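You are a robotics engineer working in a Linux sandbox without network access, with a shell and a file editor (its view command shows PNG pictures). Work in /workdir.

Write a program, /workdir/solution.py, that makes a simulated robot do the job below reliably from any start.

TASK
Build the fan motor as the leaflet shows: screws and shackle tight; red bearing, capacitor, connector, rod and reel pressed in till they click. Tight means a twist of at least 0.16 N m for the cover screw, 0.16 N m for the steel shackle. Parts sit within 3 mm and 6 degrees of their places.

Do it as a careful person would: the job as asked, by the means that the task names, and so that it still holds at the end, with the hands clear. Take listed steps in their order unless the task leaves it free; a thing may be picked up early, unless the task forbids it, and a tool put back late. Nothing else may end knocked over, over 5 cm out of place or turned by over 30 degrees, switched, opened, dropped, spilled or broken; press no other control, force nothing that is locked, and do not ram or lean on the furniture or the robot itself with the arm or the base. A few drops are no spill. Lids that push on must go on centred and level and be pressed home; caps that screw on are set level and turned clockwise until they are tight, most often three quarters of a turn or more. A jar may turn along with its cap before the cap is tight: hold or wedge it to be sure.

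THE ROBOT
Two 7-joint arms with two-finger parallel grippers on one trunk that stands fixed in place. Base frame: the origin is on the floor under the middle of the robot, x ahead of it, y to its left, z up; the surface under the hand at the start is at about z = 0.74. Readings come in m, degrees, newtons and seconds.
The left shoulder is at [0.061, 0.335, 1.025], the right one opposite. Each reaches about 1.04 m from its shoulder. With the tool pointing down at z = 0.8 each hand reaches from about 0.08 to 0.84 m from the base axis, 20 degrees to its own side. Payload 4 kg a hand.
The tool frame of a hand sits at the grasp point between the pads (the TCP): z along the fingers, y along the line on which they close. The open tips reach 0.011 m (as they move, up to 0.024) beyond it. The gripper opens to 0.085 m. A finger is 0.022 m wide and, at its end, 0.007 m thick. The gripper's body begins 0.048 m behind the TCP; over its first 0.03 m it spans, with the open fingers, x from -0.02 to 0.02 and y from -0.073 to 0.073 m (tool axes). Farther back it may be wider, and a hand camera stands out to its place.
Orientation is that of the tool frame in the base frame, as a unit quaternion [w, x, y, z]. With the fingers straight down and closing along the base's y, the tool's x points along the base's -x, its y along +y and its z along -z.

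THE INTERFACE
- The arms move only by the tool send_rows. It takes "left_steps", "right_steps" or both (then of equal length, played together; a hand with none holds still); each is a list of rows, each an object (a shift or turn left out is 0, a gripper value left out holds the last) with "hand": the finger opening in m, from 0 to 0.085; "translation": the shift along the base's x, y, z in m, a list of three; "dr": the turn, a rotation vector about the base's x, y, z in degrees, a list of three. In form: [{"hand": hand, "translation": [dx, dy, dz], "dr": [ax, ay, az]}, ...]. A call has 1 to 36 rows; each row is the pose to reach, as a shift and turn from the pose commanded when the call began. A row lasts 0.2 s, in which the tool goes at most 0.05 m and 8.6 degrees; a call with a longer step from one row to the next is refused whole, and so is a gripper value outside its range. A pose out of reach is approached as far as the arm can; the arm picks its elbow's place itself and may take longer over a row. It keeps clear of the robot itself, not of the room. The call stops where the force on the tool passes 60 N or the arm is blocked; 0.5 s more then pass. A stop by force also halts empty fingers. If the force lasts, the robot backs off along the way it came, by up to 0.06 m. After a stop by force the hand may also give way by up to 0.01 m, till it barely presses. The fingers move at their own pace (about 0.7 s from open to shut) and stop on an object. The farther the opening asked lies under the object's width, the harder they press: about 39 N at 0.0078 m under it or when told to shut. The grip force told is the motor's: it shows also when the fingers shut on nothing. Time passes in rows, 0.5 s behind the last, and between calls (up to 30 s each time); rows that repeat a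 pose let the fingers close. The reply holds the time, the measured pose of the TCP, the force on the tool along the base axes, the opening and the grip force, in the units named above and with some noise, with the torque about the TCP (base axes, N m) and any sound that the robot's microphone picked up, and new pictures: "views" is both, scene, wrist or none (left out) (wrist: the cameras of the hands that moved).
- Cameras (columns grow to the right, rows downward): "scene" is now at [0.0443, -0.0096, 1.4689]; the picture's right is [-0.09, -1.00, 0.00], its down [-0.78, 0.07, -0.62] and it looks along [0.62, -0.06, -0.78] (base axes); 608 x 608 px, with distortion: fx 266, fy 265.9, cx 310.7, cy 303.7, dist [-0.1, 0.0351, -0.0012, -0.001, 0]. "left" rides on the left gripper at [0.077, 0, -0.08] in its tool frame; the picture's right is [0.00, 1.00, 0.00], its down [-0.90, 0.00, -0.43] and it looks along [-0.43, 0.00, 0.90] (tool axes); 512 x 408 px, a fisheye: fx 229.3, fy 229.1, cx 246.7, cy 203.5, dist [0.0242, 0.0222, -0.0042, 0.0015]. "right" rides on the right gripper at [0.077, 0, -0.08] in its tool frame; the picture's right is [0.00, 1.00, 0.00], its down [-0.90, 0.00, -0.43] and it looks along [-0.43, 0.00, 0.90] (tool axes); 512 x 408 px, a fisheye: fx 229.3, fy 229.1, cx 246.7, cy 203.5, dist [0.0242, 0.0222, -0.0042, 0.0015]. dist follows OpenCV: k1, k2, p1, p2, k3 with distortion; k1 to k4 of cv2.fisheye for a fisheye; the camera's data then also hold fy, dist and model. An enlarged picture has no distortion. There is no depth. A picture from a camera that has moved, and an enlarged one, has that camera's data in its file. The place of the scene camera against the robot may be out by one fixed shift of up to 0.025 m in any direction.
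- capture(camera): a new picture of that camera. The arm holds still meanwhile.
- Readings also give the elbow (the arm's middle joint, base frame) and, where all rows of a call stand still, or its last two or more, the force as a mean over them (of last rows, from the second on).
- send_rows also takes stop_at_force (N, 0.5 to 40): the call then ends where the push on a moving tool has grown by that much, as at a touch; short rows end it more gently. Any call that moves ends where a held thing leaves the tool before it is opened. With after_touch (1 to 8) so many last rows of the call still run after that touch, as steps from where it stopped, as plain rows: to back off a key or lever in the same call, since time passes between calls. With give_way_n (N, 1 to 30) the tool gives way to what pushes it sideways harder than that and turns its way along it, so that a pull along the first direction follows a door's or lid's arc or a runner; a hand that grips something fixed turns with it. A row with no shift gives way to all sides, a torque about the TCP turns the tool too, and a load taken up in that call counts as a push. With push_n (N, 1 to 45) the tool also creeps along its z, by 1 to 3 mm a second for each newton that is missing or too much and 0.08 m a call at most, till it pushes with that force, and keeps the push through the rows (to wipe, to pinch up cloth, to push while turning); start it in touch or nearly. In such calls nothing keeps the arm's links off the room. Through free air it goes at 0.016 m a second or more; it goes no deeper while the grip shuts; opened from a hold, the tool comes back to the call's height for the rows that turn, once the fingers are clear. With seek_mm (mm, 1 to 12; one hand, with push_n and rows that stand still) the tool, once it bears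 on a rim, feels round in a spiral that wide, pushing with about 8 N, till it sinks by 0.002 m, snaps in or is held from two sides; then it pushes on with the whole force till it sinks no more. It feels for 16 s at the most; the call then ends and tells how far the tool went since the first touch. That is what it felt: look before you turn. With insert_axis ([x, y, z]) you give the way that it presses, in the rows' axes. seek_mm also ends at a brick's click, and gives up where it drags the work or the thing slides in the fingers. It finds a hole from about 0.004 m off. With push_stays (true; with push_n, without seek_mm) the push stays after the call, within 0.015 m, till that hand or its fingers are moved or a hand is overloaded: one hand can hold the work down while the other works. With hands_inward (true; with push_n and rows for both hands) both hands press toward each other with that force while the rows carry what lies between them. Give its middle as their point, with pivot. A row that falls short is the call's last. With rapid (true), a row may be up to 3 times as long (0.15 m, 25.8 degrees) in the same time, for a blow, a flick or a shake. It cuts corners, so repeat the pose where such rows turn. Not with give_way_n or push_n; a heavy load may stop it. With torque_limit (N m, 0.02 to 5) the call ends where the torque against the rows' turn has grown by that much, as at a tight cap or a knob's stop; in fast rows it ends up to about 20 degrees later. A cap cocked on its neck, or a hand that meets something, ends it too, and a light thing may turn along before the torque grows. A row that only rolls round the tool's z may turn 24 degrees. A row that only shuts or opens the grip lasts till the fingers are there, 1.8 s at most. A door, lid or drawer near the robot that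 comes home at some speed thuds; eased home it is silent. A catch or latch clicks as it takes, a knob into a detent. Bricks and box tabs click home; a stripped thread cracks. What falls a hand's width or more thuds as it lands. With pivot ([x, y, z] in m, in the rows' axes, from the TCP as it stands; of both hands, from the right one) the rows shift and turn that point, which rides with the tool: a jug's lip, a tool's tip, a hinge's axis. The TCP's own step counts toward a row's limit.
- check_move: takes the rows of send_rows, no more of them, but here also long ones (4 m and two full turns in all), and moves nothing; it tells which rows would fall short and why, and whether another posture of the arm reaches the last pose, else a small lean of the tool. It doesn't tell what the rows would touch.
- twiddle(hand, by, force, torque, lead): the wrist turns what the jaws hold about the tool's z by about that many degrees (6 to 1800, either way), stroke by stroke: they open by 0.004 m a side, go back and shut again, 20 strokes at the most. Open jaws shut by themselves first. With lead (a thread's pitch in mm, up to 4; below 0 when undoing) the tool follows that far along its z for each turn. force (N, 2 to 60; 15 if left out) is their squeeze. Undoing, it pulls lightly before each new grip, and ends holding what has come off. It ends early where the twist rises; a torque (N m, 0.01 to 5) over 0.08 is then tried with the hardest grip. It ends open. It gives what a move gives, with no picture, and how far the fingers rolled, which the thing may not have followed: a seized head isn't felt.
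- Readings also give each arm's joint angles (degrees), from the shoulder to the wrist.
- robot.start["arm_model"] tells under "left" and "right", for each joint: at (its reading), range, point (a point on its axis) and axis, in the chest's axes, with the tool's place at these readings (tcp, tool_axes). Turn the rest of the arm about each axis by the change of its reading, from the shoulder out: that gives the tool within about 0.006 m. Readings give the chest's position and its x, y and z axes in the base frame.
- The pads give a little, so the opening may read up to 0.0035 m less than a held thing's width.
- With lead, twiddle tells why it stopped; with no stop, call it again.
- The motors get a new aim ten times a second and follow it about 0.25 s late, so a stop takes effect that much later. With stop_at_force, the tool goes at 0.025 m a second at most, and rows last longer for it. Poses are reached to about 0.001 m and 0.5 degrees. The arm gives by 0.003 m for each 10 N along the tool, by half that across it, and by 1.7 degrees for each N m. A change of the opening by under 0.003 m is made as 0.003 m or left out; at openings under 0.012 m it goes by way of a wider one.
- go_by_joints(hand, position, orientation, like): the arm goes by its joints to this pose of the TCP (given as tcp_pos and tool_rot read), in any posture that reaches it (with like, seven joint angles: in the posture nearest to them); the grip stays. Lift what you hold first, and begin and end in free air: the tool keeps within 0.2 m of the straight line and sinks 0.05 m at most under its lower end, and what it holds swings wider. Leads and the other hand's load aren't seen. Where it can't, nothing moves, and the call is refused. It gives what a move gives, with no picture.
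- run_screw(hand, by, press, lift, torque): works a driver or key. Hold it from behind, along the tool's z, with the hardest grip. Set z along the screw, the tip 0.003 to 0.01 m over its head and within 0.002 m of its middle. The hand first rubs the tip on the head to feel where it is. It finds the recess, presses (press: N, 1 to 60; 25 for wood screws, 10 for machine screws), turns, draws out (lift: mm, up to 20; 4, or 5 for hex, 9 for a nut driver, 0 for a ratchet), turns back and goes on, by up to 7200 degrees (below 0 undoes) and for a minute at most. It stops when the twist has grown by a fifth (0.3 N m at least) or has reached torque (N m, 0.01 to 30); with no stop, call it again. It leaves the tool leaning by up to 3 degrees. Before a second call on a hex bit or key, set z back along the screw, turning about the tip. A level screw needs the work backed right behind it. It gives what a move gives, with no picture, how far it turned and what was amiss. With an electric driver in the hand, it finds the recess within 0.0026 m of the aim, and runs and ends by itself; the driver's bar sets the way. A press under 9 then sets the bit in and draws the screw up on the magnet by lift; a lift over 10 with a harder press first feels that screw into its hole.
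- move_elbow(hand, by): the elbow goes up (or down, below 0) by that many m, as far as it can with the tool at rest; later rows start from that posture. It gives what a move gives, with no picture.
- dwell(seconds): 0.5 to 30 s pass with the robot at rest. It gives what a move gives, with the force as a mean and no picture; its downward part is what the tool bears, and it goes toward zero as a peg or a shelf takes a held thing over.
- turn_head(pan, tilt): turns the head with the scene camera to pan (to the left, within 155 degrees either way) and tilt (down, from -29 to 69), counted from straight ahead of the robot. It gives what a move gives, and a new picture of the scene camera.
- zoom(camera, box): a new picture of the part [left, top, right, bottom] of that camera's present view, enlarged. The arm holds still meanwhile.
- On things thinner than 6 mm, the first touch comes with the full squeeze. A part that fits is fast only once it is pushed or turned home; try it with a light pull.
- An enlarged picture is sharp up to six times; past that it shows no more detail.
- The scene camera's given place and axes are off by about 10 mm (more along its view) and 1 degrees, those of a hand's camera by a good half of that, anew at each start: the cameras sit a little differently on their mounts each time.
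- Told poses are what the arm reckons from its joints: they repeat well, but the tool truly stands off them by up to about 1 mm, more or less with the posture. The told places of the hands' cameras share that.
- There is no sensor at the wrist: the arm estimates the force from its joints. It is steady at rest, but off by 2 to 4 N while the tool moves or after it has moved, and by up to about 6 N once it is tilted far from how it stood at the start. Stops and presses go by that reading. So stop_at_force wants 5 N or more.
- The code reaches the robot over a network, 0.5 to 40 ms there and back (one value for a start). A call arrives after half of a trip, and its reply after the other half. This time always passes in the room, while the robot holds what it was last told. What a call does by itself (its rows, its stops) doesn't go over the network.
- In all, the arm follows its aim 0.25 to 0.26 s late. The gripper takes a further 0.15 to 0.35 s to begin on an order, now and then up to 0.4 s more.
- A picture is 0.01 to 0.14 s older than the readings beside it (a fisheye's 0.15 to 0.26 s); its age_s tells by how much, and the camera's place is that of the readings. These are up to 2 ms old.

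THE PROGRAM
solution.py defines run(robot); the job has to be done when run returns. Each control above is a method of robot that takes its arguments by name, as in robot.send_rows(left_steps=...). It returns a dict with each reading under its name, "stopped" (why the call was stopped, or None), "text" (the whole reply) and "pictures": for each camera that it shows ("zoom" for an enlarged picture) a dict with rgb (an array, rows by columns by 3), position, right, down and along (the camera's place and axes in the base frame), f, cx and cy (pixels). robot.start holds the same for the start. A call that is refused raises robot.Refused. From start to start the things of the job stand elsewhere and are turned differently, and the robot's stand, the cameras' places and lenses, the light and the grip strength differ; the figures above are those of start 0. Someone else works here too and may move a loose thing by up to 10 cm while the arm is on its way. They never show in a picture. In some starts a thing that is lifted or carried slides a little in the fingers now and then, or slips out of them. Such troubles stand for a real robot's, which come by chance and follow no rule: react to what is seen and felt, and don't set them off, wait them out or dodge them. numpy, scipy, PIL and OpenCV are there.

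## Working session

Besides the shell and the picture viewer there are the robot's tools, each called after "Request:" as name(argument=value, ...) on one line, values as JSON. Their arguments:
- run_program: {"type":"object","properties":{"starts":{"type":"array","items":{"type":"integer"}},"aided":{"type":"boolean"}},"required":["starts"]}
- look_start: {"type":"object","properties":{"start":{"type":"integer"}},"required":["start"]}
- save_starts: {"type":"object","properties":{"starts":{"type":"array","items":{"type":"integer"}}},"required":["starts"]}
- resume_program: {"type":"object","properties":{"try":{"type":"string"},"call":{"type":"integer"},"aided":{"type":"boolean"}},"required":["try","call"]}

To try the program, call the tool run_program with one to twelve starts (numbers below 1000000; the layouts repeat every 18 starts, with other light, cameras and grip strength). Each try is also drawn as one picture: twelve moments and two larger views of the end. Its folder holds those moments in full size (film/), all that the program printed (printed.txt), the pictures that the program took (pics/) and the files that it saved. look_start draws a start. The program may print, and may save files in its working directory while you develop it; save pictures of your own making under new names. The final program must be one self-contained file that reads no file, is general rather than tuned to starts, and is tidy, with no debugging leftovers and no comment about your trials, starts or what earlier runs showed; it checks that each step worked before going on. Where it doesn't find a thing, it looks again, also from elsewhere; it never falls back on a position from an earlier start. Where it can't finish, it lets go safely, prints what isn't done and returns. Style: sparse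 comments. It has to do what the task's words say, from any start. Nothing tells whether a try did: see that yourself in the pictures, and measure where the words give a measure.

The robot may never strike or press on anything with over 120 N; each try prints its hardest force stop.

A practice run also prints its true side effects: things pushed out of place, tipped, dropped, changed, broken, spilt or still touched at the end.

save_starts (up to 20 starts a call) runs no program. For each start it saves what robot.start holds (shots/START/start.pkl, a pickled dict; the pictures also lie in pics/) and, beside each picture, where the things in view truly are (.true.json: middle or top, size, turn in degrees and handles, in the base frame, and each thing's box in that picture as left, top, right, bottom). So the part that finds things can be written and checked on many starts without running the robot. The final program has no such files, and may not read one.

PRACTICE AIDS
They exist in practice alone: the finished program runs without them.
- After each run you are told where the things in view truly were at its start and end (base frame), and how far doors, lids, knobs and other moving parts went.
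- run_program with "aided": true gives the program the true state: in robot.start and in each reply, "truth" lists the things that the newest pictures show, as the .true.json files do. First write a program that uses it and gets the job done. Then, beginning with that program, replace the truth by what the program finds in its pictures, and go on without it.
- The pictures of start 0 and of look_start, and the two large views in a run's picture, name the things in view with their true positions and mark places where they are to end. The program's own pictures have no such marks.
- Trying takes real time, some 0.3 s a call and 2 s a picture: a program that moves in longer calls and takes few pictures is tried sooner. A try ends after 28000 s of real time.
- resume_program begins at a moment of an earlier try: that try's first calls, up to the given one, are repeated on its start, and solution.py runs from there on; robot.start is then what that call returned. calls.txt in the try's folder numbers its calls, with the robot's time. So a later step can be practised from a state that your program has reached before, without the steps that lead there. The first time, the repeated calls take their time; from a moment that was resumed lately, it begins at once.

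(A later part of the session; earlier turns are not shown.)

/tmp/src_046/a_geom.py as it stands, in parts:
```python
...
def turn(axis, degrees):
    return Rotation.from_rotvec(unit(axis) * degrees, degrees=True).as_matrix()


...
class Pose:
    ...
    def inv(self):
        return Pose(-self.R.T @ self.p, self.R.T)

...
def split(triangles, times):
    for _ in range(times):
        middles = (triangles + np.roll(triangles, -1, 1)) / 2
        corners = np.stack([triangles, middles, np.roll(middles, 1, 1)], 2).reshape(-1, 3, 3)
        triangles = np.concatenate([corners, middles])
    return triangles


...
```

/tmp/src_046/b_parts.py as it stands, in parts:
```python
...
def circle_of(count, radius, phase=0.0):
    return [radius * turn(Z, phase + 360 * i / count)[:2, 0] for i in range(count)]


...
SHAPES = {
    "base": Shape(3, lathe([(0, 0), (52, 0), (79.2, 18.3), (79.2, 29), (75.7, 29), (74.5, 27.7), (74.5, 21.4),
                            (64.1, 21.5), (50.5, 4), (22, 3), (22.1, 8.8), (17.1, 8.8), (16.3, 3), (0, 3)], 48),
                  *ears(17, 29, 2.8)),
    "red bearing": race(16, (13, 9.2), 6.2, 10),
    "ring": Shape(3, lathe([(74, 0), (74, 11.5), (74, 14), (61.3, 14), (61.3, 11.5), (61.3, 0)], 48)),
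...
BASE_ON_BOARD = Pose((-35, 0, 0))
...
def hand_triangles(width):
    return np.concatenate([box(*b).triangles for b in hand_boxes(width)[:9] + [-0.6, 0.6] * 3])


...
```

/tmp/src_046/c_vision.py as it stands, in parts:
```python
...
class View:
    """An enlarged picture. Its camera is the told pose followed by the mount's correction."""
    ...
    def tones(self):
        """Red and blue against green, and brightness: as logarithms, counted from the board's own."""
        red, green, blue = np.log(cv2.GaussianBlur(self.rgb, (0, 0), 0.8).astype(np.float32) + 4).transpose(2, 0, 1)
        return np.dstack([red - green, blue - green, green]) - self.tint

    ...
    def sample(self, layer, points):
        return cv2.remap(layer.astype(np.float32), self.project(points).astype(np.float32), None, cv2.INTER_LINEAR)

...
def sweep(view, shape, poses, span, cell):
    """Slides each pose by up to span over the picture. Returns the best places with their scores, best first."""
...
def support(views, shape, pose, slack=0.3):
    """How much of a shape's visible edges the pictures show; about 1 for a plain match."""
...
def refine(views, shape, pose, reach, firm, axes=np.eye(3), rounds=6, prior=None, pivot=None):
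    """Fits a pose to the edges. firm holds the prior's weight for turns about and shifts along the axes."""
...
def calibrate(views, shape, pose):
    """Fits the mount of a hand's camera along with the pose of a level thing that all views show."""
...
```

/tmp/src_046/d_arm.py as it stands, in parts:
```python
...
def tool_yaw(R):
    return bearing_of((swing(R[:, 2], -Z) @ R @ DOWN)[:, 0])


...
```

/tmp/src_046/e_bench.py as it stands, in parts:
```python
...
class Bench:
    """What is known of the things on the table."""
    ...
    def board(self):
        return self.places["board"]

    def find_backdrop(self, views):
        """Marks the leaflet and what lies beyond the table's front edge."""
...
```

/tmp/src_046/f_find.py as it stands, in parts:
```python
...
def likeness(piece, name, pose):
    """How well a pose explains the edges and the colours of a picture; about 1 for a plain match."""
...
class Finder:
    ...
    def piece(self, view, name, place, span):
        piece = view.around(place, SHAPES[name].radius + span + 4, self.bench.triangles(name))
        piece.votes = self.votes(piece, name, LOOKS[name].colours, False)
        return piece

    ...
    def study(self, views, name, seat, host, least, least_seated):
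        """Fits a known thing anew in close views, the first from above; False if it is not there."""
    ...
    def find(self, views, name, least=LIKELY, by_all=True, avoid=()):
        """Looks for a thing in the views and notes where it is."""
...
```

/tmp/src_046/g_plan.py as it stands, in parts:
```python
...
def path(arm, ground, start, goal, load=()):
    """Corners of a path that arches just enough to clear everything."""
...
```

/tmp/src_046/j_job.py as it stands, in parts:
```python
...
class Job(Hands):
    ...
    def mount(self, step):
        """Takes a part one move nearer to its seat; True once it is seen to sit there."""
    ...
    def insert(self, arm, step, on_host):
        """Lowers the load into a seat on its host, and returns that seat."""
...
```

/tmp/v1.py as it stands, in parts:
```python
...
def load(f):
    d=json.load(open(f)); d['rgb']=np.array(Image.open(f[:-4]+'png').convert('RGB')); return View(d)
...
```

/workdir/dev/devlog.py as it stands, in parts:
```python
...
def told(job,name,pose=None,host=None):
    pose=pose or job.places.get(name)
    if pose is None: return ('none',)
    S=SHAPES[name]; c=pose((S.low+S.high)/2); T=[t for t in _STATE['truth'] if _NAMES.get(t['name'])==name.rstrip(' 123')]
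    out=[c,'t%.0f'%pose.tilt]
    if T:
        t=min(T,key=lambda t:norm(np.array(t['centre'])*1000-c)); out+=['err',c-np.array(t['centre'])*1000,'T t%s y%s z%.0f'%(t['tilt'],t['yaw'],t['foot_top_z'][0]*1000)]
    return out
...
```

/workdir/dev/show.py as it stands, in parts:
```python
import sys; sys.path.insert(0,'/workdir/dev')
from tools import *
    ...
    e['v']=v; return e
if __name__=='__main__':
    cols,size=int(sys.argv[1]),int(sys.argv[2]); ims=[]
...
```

View /tmp/m.png

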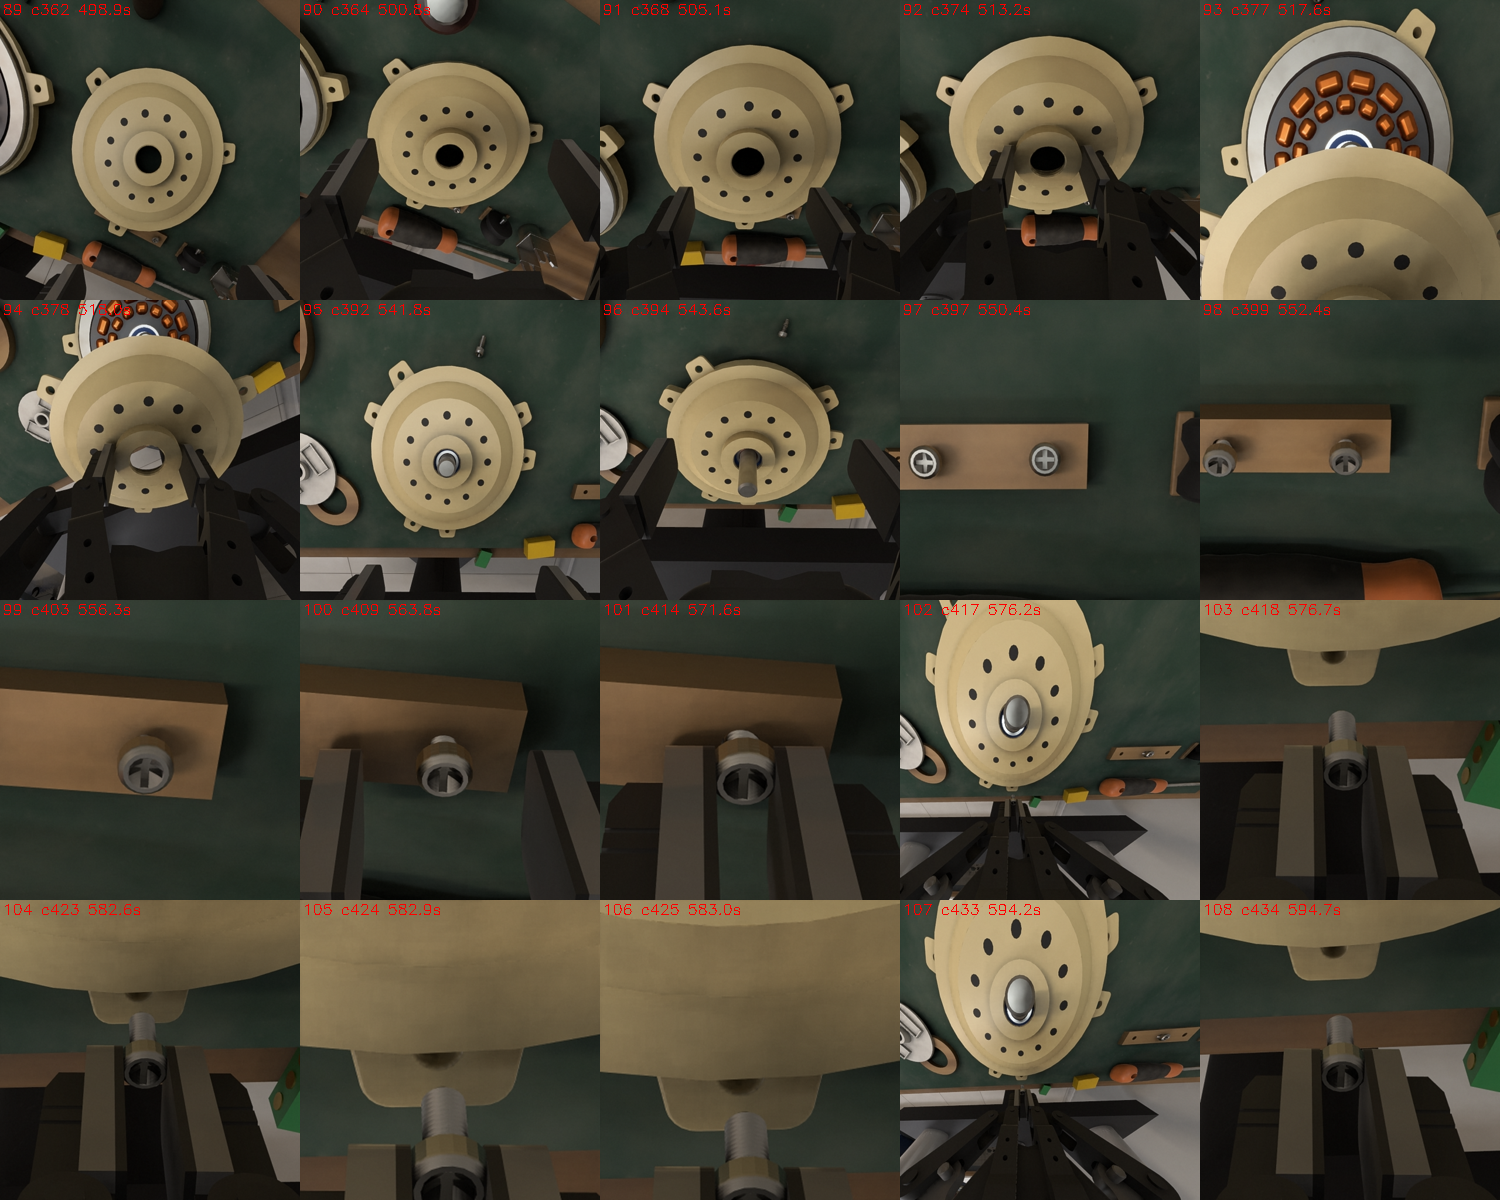

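```bash
cd /workdir; cat > /tmp/v2.py <<'E'
import sys,json; sys.path.insert(0,'/workdir/dev')
from show import *
from PIL import Image
LENS=Pose((77,0,-80),Rotation.from_matrix(np.array([[0,1,0],[-0.9,0,-0.43],[-0.43,0,0.9]]).T).as_matrix())
class Run:
    def __init__(self,run,base):
        self.fs=sorted(glob.glob(f'/workdir/runs/{run}/pics/*_zoom.json'),key=lambda f:int(f.split('/')[-1].split('_')[0]))
        self.mount={}; self.tint={}; bs=[]
        for side,r in (('l',range(0,6)),('r',range(6,12))):
            views=[self.view(i,None) for i in r]
            b=sweep(views[0],SHAPES['base'],[base],70,2)[0][1]
            b,self.mount[side]=calibrate(views,SHAPES['base'],b); bs.append(b)
            self.tint[side]=np.median(views[0].sample(views[0].tones(), b(np.c_[circle_of(360,110),np.zeros(360)])[None])[0],0)
        self.base=Pose((bs[0].p+bs[1].p)/2,turn(Z,(bs[0].yaw+bs[1].yaw)/2))
    def view(self,i,side,width=85):
        f=self.fs[i]; d=json.load(open(f)); d['rgb']=np.array(Image.open(f[:-4]+'png').convert('RGB'))
        tool=View(d).told@LENS.inv()
        v=View(d,self.mount.get(side,Pose()),tool(hand_triangles(width)),self.tint.get(side,0)); v.tool=tool; return v
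if __name__=='__main__':
    R=Run('046_start119',Pose((434,-40,752)))
    print(R.base.p,R.base.yaw)
    bench=Bench(R.base@BASE_ON_BOARD.inv()); bench.places['base']=R.base; bench.places['leaflet']=bench.board@Pose((240,0,-12))
    sv=[R.view(i,'l' if i<23 else 'r') for i in range(13,33)]
    print([(i,R.view(i,None).tool.p.round().tolist()) for i in range(13,36,2)])
    bench.find_backdrop(sv); F=Finder(bench)
    print('find',F.find(sv,'cover'),bench.places['cover'].p,bench.places['cover'].yaw,bench.places['cover'].tilt)
    c=bench.places['cover']
    for i in (89,90,91,92,94):
        v=R.view(i,'r',85 if i<92 else 48); print(i,'tool',v.tool.p.round(),round(tool_yaw(v.tool.R),1))
        if i>92: continue
        pc=F.piece(v,'cover',c(SHAPES['cover'].middle),20)
        for a in (0,30,60,90):
            q=refine([pc],SHAPES['cover'],Pose(c.p,turn(Z,a)),3,(1e3,1e3,0,0,0,1e3))
            print('   ',a,round(q.yaw,1),'sup %.3f like %.3f'%(support([pc],SHAPES['cover'],q,0.4),likeness(pc,'cover',q)))
    print('study',F.study([R.view(89,'r'),R.view(90,'r')],'cover',None,'base',0.6,0.36),bench.places['cover'].yaw)
E
OMP_NUM_THREADS=1 python3 /tmp/v2.py
```

```text
[434.12 -40.78 752.47] 0.3289086421721166
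[(13, [519.0, 346.0, 966.0]), (15, [314.0, 346.0, 966.0]), (17, [315.0, 135.0, 966.0]), (19, [520.0, 136.0, 966.0]), (21, [512.0, -45.0, 966.0]), (23, [528.0, -444.0, 967.0]), (25, [323.0, -445.0, 968.0]), (27, [322.0, -235.0, 968.0]), (29, [527.0, -234.0, 968.0]), (31, [318.0, -49.0, 968.0]), (33, [533.0, 15.0, 848.0]), (35, [587.0, 27.0, 823.0])]
find 1.0775634312797677 [ 529.88 -315.32  752.47] 0.32354046434472855 0.00035394761745039405
89 tool [ 436. -260.  916.] -150.1
    0 -1.3 sup 0.030 like 0.134
    30 31.5 sup 0.038 like 0.146
    60 63.9 sup 0.030 like 0.140
    90 89.0 sup 0.026 like 0.135
90 tool [ 530. -205.  876.] -150.1
    0 0.0 sup 0.025 like 0.162
    30 32.5 sup 0.039 like 0.176
    60 59.3 sup 0.037 like 0.170
    90 91.2 sup 0.029 like 0.165
91 tool [ 478. -227.  851.] -175.5
    0 -0.5 sup 0.016 like 0.143
    30 29.2 sup 0.022 like 0.153
    60 61.1 sup 0.019 like 0.146
    90 90.9 sup 0.023 like 0.147
92 tool [ 478. -228.  807.] -175.5
    0 -1.6 sup 0.024 like 0.168
    30 29.0 sup 0.032 like 0.180
    60 58.4 sup 0.027 like 0.174
    90 86.6 sup 0.022 like 0.169
94 tool [370.  -5. 916.] 150.5Traceback (most recent call last):
  File "/tmp/v2.py", line 35, in <module>
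    print('study',F.study([R.view(89,'r'),R.view(90,'r')],'cover',None,'base',0.6,0.36),bench.places['cover'].yaw)
                  ~~~~~~~^^^^^^^^^^^^^^^^^^^^^^^^^^^^^^^^^^^^^^^^^^^^^^^^^^^^^^^^^^^^^^
  File "/workdir/src/f_find.py", line 234, in study
    log("  likeness", score, seated_score)  #dev
    ^^^
NameError: name 'log' is not defined
```

```bash
cd /workdir; ls; wc -l src/*.py; diff solution.py /tmp/final_046.py && echo same; cat src/f_find.py
```

```text
dev
pics
runs
shots
solution.py
src
start0
   220 src/a_geom.py
   120 src/b_parts.py
   252 src/c_vision.py
   252 src/d_arm.py
   119 src/e_bench.py
   258 src/f_find.py
   294 src/g_plan.py
   245 src/h_look.py
   230 src/i_hands.py
   507 src/j_job.py
  2497 total
same
# ---------------------------------------------------------------- finding things

STANDING, ON_SIDE, ON_BACK, OVERTURNED = np.eye(3), turn(Y, 90), turn(X, 90), turn(Y, 180)

# Colours (the first one is searched for), the radii of that patch, and each resting face with its range of yaw.
Looks = namedtuple("Looks", "colours radii faces")
LOOKS = {
    "cover": Looks(("cream",), (0, 80), ((STANDING, 120),)),
    "stator": Looks(("copper", "grey"), (25, 58), ((STANDING, 1),)),
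    "canopy": Looks(("brown", "dark brown"), (0, 50), ((STANDING, 1), (ON_SIDE, 360))),
    "ring": Looks(("white", "grey"), (60, 75), ((STANDING, 1),)),
    "bracket": Looks(("white", "grey"), (0, 42), ((STANDING, 360),)),
    "rod": Looks(("dark brown", "brown", "grey"), (0, 14), ((STANDING, 1), (ON_SIDE, 360))),
    "driver": Looks(("orange", "grey"), (0, 12), ((ON_SIDE, 360),)),
    "capacitor": Looks(("yellow",), (0, 17), ((STANDING, 180), (ON_BACK, 180), (ON_SIDE, 180))),
    "connector": Looks(("green", "brass"), (0, 12), ((STANDING, 180), (ON_BACK, 180), (ON_SIDE, 180))),
    "red bearing": Looks(("red", "grey"), (8, 14), ((STANDING, 1), (ON_SIDE, 180))),
    "blue bearing": Looks(("blue", "grey"), (9, 15), ((STANDING, 1), (ON_SIDE, 180))),
    "spacer": Looks(("brass",), (6, 12), ((STANDING, 1), (ON_SIDE, 180))),
    "reel": Looks(("black", "grey"), (0, 14), ((ON_SIDE, 180),)),
    "shackle": Looks(("grey",), (0, 17), ((STANDING, 180), (ON_SIDE, 360), (ON_BACK, 360), (OVERTURNED, 180))),
    **dict.fromkeys(SCREWS, Looks(("grey",), (0, 5), ((ON_SIDE, 360), (OVERTURNED, 1), (STANDING, 1)))),
}
LIKELY = 0.36
PLAIN_MATCHES = {0.6: ("red bearing", "blue bearing", "spacer", "cover"),
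                 0.5: ("ring", "bracket", "canopy", "capacitor", "connector", "shackle", "reel")}
SURE = {name: least for least, names in PLAIN_MATCHES.items() for name in names}


def grown(mask, pixels):
    return cv2.dilate(mask.astype(np.uint8), np.ones((2 * pixels + 1,) * 2, np.uint8)) > 0


def likeness(piece, name, pose):
    """How well a pose explains the edges and the colours of a picture; about 1 for a plain match."""
    outline = piece.covered(pose(SHAPES[name].triangles))
    inside, coloured = outline & (piece.votes != 0), piece.votes > 0
    near = cv2.distanceTransform((~inside).astype(np.uint8), cv2.DIST_L2, 3) < 7 * piece.scale(pose.p)
    overlap = (inside & coloured).sum() / max((inside | coloured & near).sum(), 0.7 * outline.sum(), 1)
    return (min(support([piece], SHAPES[name], pose, 0.4), 1.3) + overlap) / 2


def fit_level(views, shape, pose):
    """Fits a level part at its known height; it may have been pushed round a little."""
    fits = [refine(views, shape, pose.turned(turn(Z, a), pose.p), 3.5, (1e4, 1e4, 0.002, 0.02, 0.02, 100), rounds=8)
            for a in (0, -2.5, 2.5, -5, 5)]
    return max(fits, key=lambda fit: support(views, shape, fit) - 0.004 * abs(wrap(fit.yaw - pose.yaw)))


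def ear_offset(view, upper):
    """How far an ear of the lower cover stands off the one above it, whose own edges are left out."""
    shape = SHAPES["lower ear"]
    view.blockers = np.concatenate([view.blockers, upper(shape.triangles * (1.07, 1.06, 0.4) + 4.4 * Z)])

    def merit(pose):
        _, offsets, weights, _, _ = match_edges(view, shape, pose, 0.3)
        return weights @ np.exp(-(offsets / 0.3) ** 2) - 0.25 * view.edges(shape, pose)[4].sum() - 0.3 * norm(pose.p - upper.p)

    starts = [upper @ Pose((out, along, 0)) for along in spread(2, 4, 6, 8) for out in spread(2.2)]
    fits = [refine([view], shape, start, 1.2, (1e3, 1e3, 1, 0.02, 0.02, 100), rounds=4) for start in starts]
    return flat(max(fits, key=merit).p - upper.p)


def right_way_up(views, name, pose, before):
    """Turns a box end for end where the dots of its top, or else what was known before, say so."""
    shape = SHAPES[name]
    other = pose.turned(turn(pose.R[:, 1], 180), pose(shape.middle))
    facing, view, shown = max(((unit(v.camera.p - q(shape.middle)) @ q.R[:, 2], v, q) for v in views for q in (pose, other)),
                              key=lambda option: option[0])
    on, beside = (shown([(x, side * y, shape.high[2]) for x in DOTS[name] for side in (-1, 1)]) for y in (0.5, 4.3))
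    if facing < 0.3 or not view.sees(np.vstack([on, beside])).all():
        return pose if pose.R[:, 2] @ before.R[:, 2] > 0 else other
    difference = view.sample(view.tones(), on[None])[0] - view.sample(view.tones(), beside[None])[0]
    dotted = np.median(np.linalg.norm(difference, axis=1)) > 0.3
    return shown if dotted else (other if shown is pose else pose)


class Finder:
    def __init__(self, bench):
        self.bench = bench

    def votes(self, view, name, colours, by_all):
        """1 where a picture has the colours, -1 where not, and 0 on other things, or only on those of like colours."""
        others = [other for other in self.bench.places if other in LOOKS and other != name or other == "base"]
        front = view.frontmost([self.bench.places[other](SHAPES[other].triangles) for other in others] + [view.hand])
        floor, leaflet = map(view.covered, self.bench.backdrop)
        dull = view.mask("grey", "cream")
        for _ in range(int(min(12 * abs(view.scale(self.bench.board.p)), 60)) * floor.any()):
            floor = grown(floor, 1) & dull
        shown = neutral = False
        for colour in colours:
            alike = [by_all or colour in LOOKS.get(other, LOOKS["cover"]).colours for other in others]
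            explained = grown(np.array(alike + [True, False])[front], 2)
            shown, neutral = shown | view.mask(colour) & ~explained & ~leaflet & ~floor, neutral | explained
        return np.where(shown, 1, neutral - 1.0).astype(np.float32)

    def sightings(self, views, name, by_all):
        """Places where the views show an unexplained patch of the thing's colour, best first."""
        (inner, outer), middle = LOOKS[name].radii, self.bench.board.p
        cell, ground, found, places = max(1, outer / 14), self.bench.relief(name), [], []
        reach = int((1.5 * outer + 4) / cell)
        r = np.hypot(*np.mgrid[-reach:reach + 1, -reach:reach + 1]) * cell
        core = (r >= inner) & (r <= outer)
        kernel = (core - 0.35 * ((r > 1.15 * outer + 2) & (r < reach * cell) | (r < 0.8 * inner))) / core.sum()
        z = middle[2] + min(SHAPES[name].middle[2], LOOKS[name].radii[1], 35)
        for view in views:
            corners = view.on_plane([(0, 0), (0, view.size[1]), (view.size[0], 0), view.size], z)[:, :2]
            low, high = np.clip([corners.min(0), corners.max(0)], middle[:2] - (350, 590), middle[:2] + (450, 590))
            if min(high - low) < 20:
                continue
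            grid = np.mgrid[low[0]:high[0]:cell, low[1]:high[1]:cell, z:z + 1].transpose(1, 2, 3, 0)[:, :, 0]
            shine = 1 + 2 * np.clip(view.tones()[..., 2], 0, 1)
            patch = shine * (self.votes(view, name, LOOKS[name].colours[:1], by_all) > 0)
            response = cv2.filter2D(view.sample(patch, grid), -1, kernel, borderType=cv2.BORDER_CONSTANT)
            peaks = (response > 0.15) & (response == cv2.dilate(response, np.ones((reach, reach), np.uint8)))
            for strength, place in zip(response[peaks], grid[peaks]):
                lower = view.on_plane(view.project(place), z - 12)
                steep = unit(view.camera.p - place)[2]
                found.append((strength * steep ** 2, lower if ground.at(lower) < middle[2] - 6 else place))
        for _, place in sorted(found, key=lambda f: -f[0]):
            if all(norm(place - other) > 0.6 * outer + 5 for other in places):
                places.append(place)
        return places

    def rests(self, name, place, ground):
        """The poses in which a thing may lie at about a place."""
        shape, poses = SHAPES[name], []
        level, step = ground.is_level(place, shape.radius + 3), 5 if shape.radius > 100 else 12
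        for face, span in LOOKS[name].faces:
            for yaw in range(0, span, step):
                if level and yaw:
                    poses.append(poses[-1].turned(turn(Z, step), poses[-1](shape.middle)))
                    continue
                tried = []
                for shift in [0 * X] if level else [0 * X, 6 * X, -6 * X, 6 * Y, -6 * Y]:
                    pose = ground.rest(shape, turn(Z, yaw) @ face, place + shift)
                    if all(angle(pose.R[2], other.R[2]) > 7 or abs(pose.p[2] - other.p[2]) > 4 for other in tried):
                        tried.append(pose)
                poses += tried
        for hole in self.holes(name, place, 12):
            poses += [Pose(hole)] + [Pose(hole + Z, turn(Z, yaw) @ turn(Y, by)) for by in (24, 42) for yaw in range(0, 360, 30)]
        return poses

    def holes(self, name, place, reach):
        """Where the foot of a screw would be in the holes near a place."""
        holes = list(self.bench.board(STRIP_HOLES))
        if "cover" in self.bench.places:
            holes += [self.bench.places["cover"](ear.p) for ear in EARS]
        return [hole for hole in holes if name in SCREWS and norm(flat(hole - place)) < reach]

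    def in_hole(self, name, pose):
        return pose.tilt < 50 and bool(self.holes(name, pose.p, 4))

    def piece(self, view, name, place, span):
        piece = view.around(place, SHAPES[name].radius + span + 4, self.bench.triangles(name))
        piece.votes = self.votes(piece, name, LOOKS[name].colours, False)
        return piece

    def best_pieces(self, views, name, place, span):
        """The best piece of picture from each of the two best standpoints."""
        radius = min(SHAPES[name].radius, 95)
        probes = place + radius * np.array([turn(Z, a) @ X * r for a in range(0, 360, 45) for r in (0.4, 1)])
        others, ranked, chosen = self.bench.triangles(name), [], []
        for view in views:
            if view.sees(probes).mean() > 0.4:
                shown = view.around(place, radius + 10, others).sees(probes).mean()
                ranked.append((shown ** 4 * view.scale(place) * unit(view.camera.p - place)[2] ** 3, shown, view))
        for _, shown, view in sorted(ranked, key=lambda r: -r[0]):
            if not chosen or shown > 0.8 and norm(view.camera.p - chosen[0].camera.p) > 50:
                chosen.append(view)
        return [self.piece(view, name, place, span) for view in chosen[:2]]

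    def fit(self, pieces, name, place, span, guesses=()):
        """The likeness and the pose of a thing within span of a place in the first piece."""
        shape, ground, first, best = SHAPES[name], self.bench.relief(name), pieces[0], (0, None)
        poses = [pose + flat(first.on_plane(first.project(place), pose(shape.middle)[2]) - pose(shape.middle))
                 for pose in self.rests(name, place, ground)]
        ranked = sweep(first, shape, poses + list(guesses), span, np.clip(shape.radius / 25, 0.4, 2))
        for _, pose in ranked[:8]:
            pose = refine([first], shape, pose, 1 + shape.radius / 25, (1e3, 1e3, 0, 0, 0, 1e3), rounds=4)
            rested = refine([first], shape, ground.rest(shape, pose.R, pose(shape.middle)), 1.5,
                            (1e3, 1e3, 0, 0, 0, 1e3), rounds=4)
            in_hole = self.in_hole(name, pose)
            misplaced = pose.tilt / 8 if in_hole else min(norm(rested(shape.middle) - pose(shape.middle)), 10)
            for candidate, penalty in ((pose, 0.015 * misplaced), (rested, 0))[:2 - in_hole]:
                fits = [candidate] + [refine([piece], shape, candidate, 2.5, (1e3, 1e3, 1e3, 0, 0, 1e3), rounds=4)
                                      for piece in pieces[1:]]
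                scores = [likeness(piece, name, fit) for piece, fit in zip(pieces, fits)]
                score = np.average(scores, weights=(2, 1)[:len(scores)]) - penalty
                best = max(best, (score, candidate), key=lambda b: b[0])
        return best

    def fit_resting(self, pieces, name, pose):
        """Fits a pose closely; on uneven ground it may tilt."""
        shape = SHAPES[name]
        resting = refine(pieces, shape, pose, 1.5, (1e3, 1e3, 0, 0, 0, 20))
        if self.bench.relief(name).is_level(pose(shape.middle), shape.radius + 3) or pose.tilt < 5 and self.in_hole(name, pose):
            return resting
        free = refine(pieces, shape, pose, 2 + shape.radius / 25, (0.02, 0.02, 0, 0, 0, 0.5), rounds=9)
        return free if support(pieces, shape, free) > 1.07 * support(pieces, shape, resting) else resting

    def fit_seated(self, pieces, name, seat):
        """The likeness and the pose of a thing that is in a seat or stuck on the way in."""
        shape = SHAPES[name]
        turns = [np.eye(3)] + [turn(axis, by) for axis in (X, Y, Z) for by in (-6, -3, 3, 6)]
        starts = [seat.turned(R, seat(shape.middle)) + lift * Z for R in turns for lift in (0, 3, 6)]
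        starts = [seat] + sorted(starts, key=lambda pose: -support(pieces, shape, pose, 1))[:3]
        tilting = 2 / shape.radius ** 1.5
        fits = [refine(pieces, shape, pose, 2, (tilting, tilting, 0.002, 0, 0, 0.1), rounds=8, prior=seat) for pose in starts]
        pose = max(fits, key=lambda pose: support(pieces, shape, pose))
        return np.mean([likeness(piece, name, pose) for piece in pieces]), pose

    def host_error(self, views, host, place, radius):
        """How far a mounted part shows off its known pose; views differ with the arm's posture."""
        known, others = self.bench.places[host], self.bench.triangles(host)
        seen = fit_level([view.around(place, radius, others) for view in views], SHAPES[host], known)
        log("  host seen", host, seen(known.inv()(place)) - place, seen.yaw - known.yaw)  #dev
        return seen @ known.inv()

    def study(self, views, name, seat, host, least, least_seated):
        """Fits a known thing anew in close views, the first from above; False if it is not there."""
        shape, places, before = SHAPES[name], self.bench.places, self.bench.places[name]
        place, span = before(shape.middle), 7 + 0.15 * shape.radius
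        others = self.bench.triangles("board")
        nearby = [view.around(place, shape.radius + 35, others) for view in views]
        places["board"] = refine(nearby, SHAPES["board"], places["board"], 4, (1e5, 1e5, 1e3, 3, 3, 1e4))
        if seat and host in ("cover", "bracket"):
            error = self.host_error(views, host, place, shape.radius + 30).inv()
            for view in views:
                view.camera, view.hand, view.blockers = error @ view.camera, error(view.hand), error(view.blockers)
        pieces = [self.piece(view, name, place, span) for view in views]
        score, pose = self.fit(pieces, name, place, span, [before])
        seated_score, seated = self.fit_seated(pieces, name, seat) if seat else (0, None)
        log("  likeness", score, seated_score)  #dev
        if score >= least:
            pose = self.fit_resting(pieces, name, pose)
            if seat and seated_score > min(score, np.mean([likeness(piece, name, pose) for piece in pieces])) - 0.05:
                pose = seated
        elif seated_score >= least_seated:
            pose = seated
        else:
            return False
        places[name] = right_way_up(pieces, name, pose, before) if name in DOTS else pose
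        return True

    def find(self, views, name, least=LIKELY, by_all=True, avoid=()):
        """Looks for a thing in the views and notes where it is."""
        self.bench.places.pop(name, None)
        span, best = 6 + 0.3 * SHAPES[name].radius, (least, None)
        places = [p for p in self.sightings(views, name, by_all) if all(norm(flat(p - q)) > span + 4 for q in avoid)]
        for place in places[:14]:
            pieces = self.best_pieces(views, name, place, span)
            best = max(best, self.fit(pieces, name, place, span) if pieces else best, key=lambda b: b[0])
            if best[0] > 0.7:
                break
        if best[1] is not None:
            self.bench.places[name] = best[1]
        return best[0]
```

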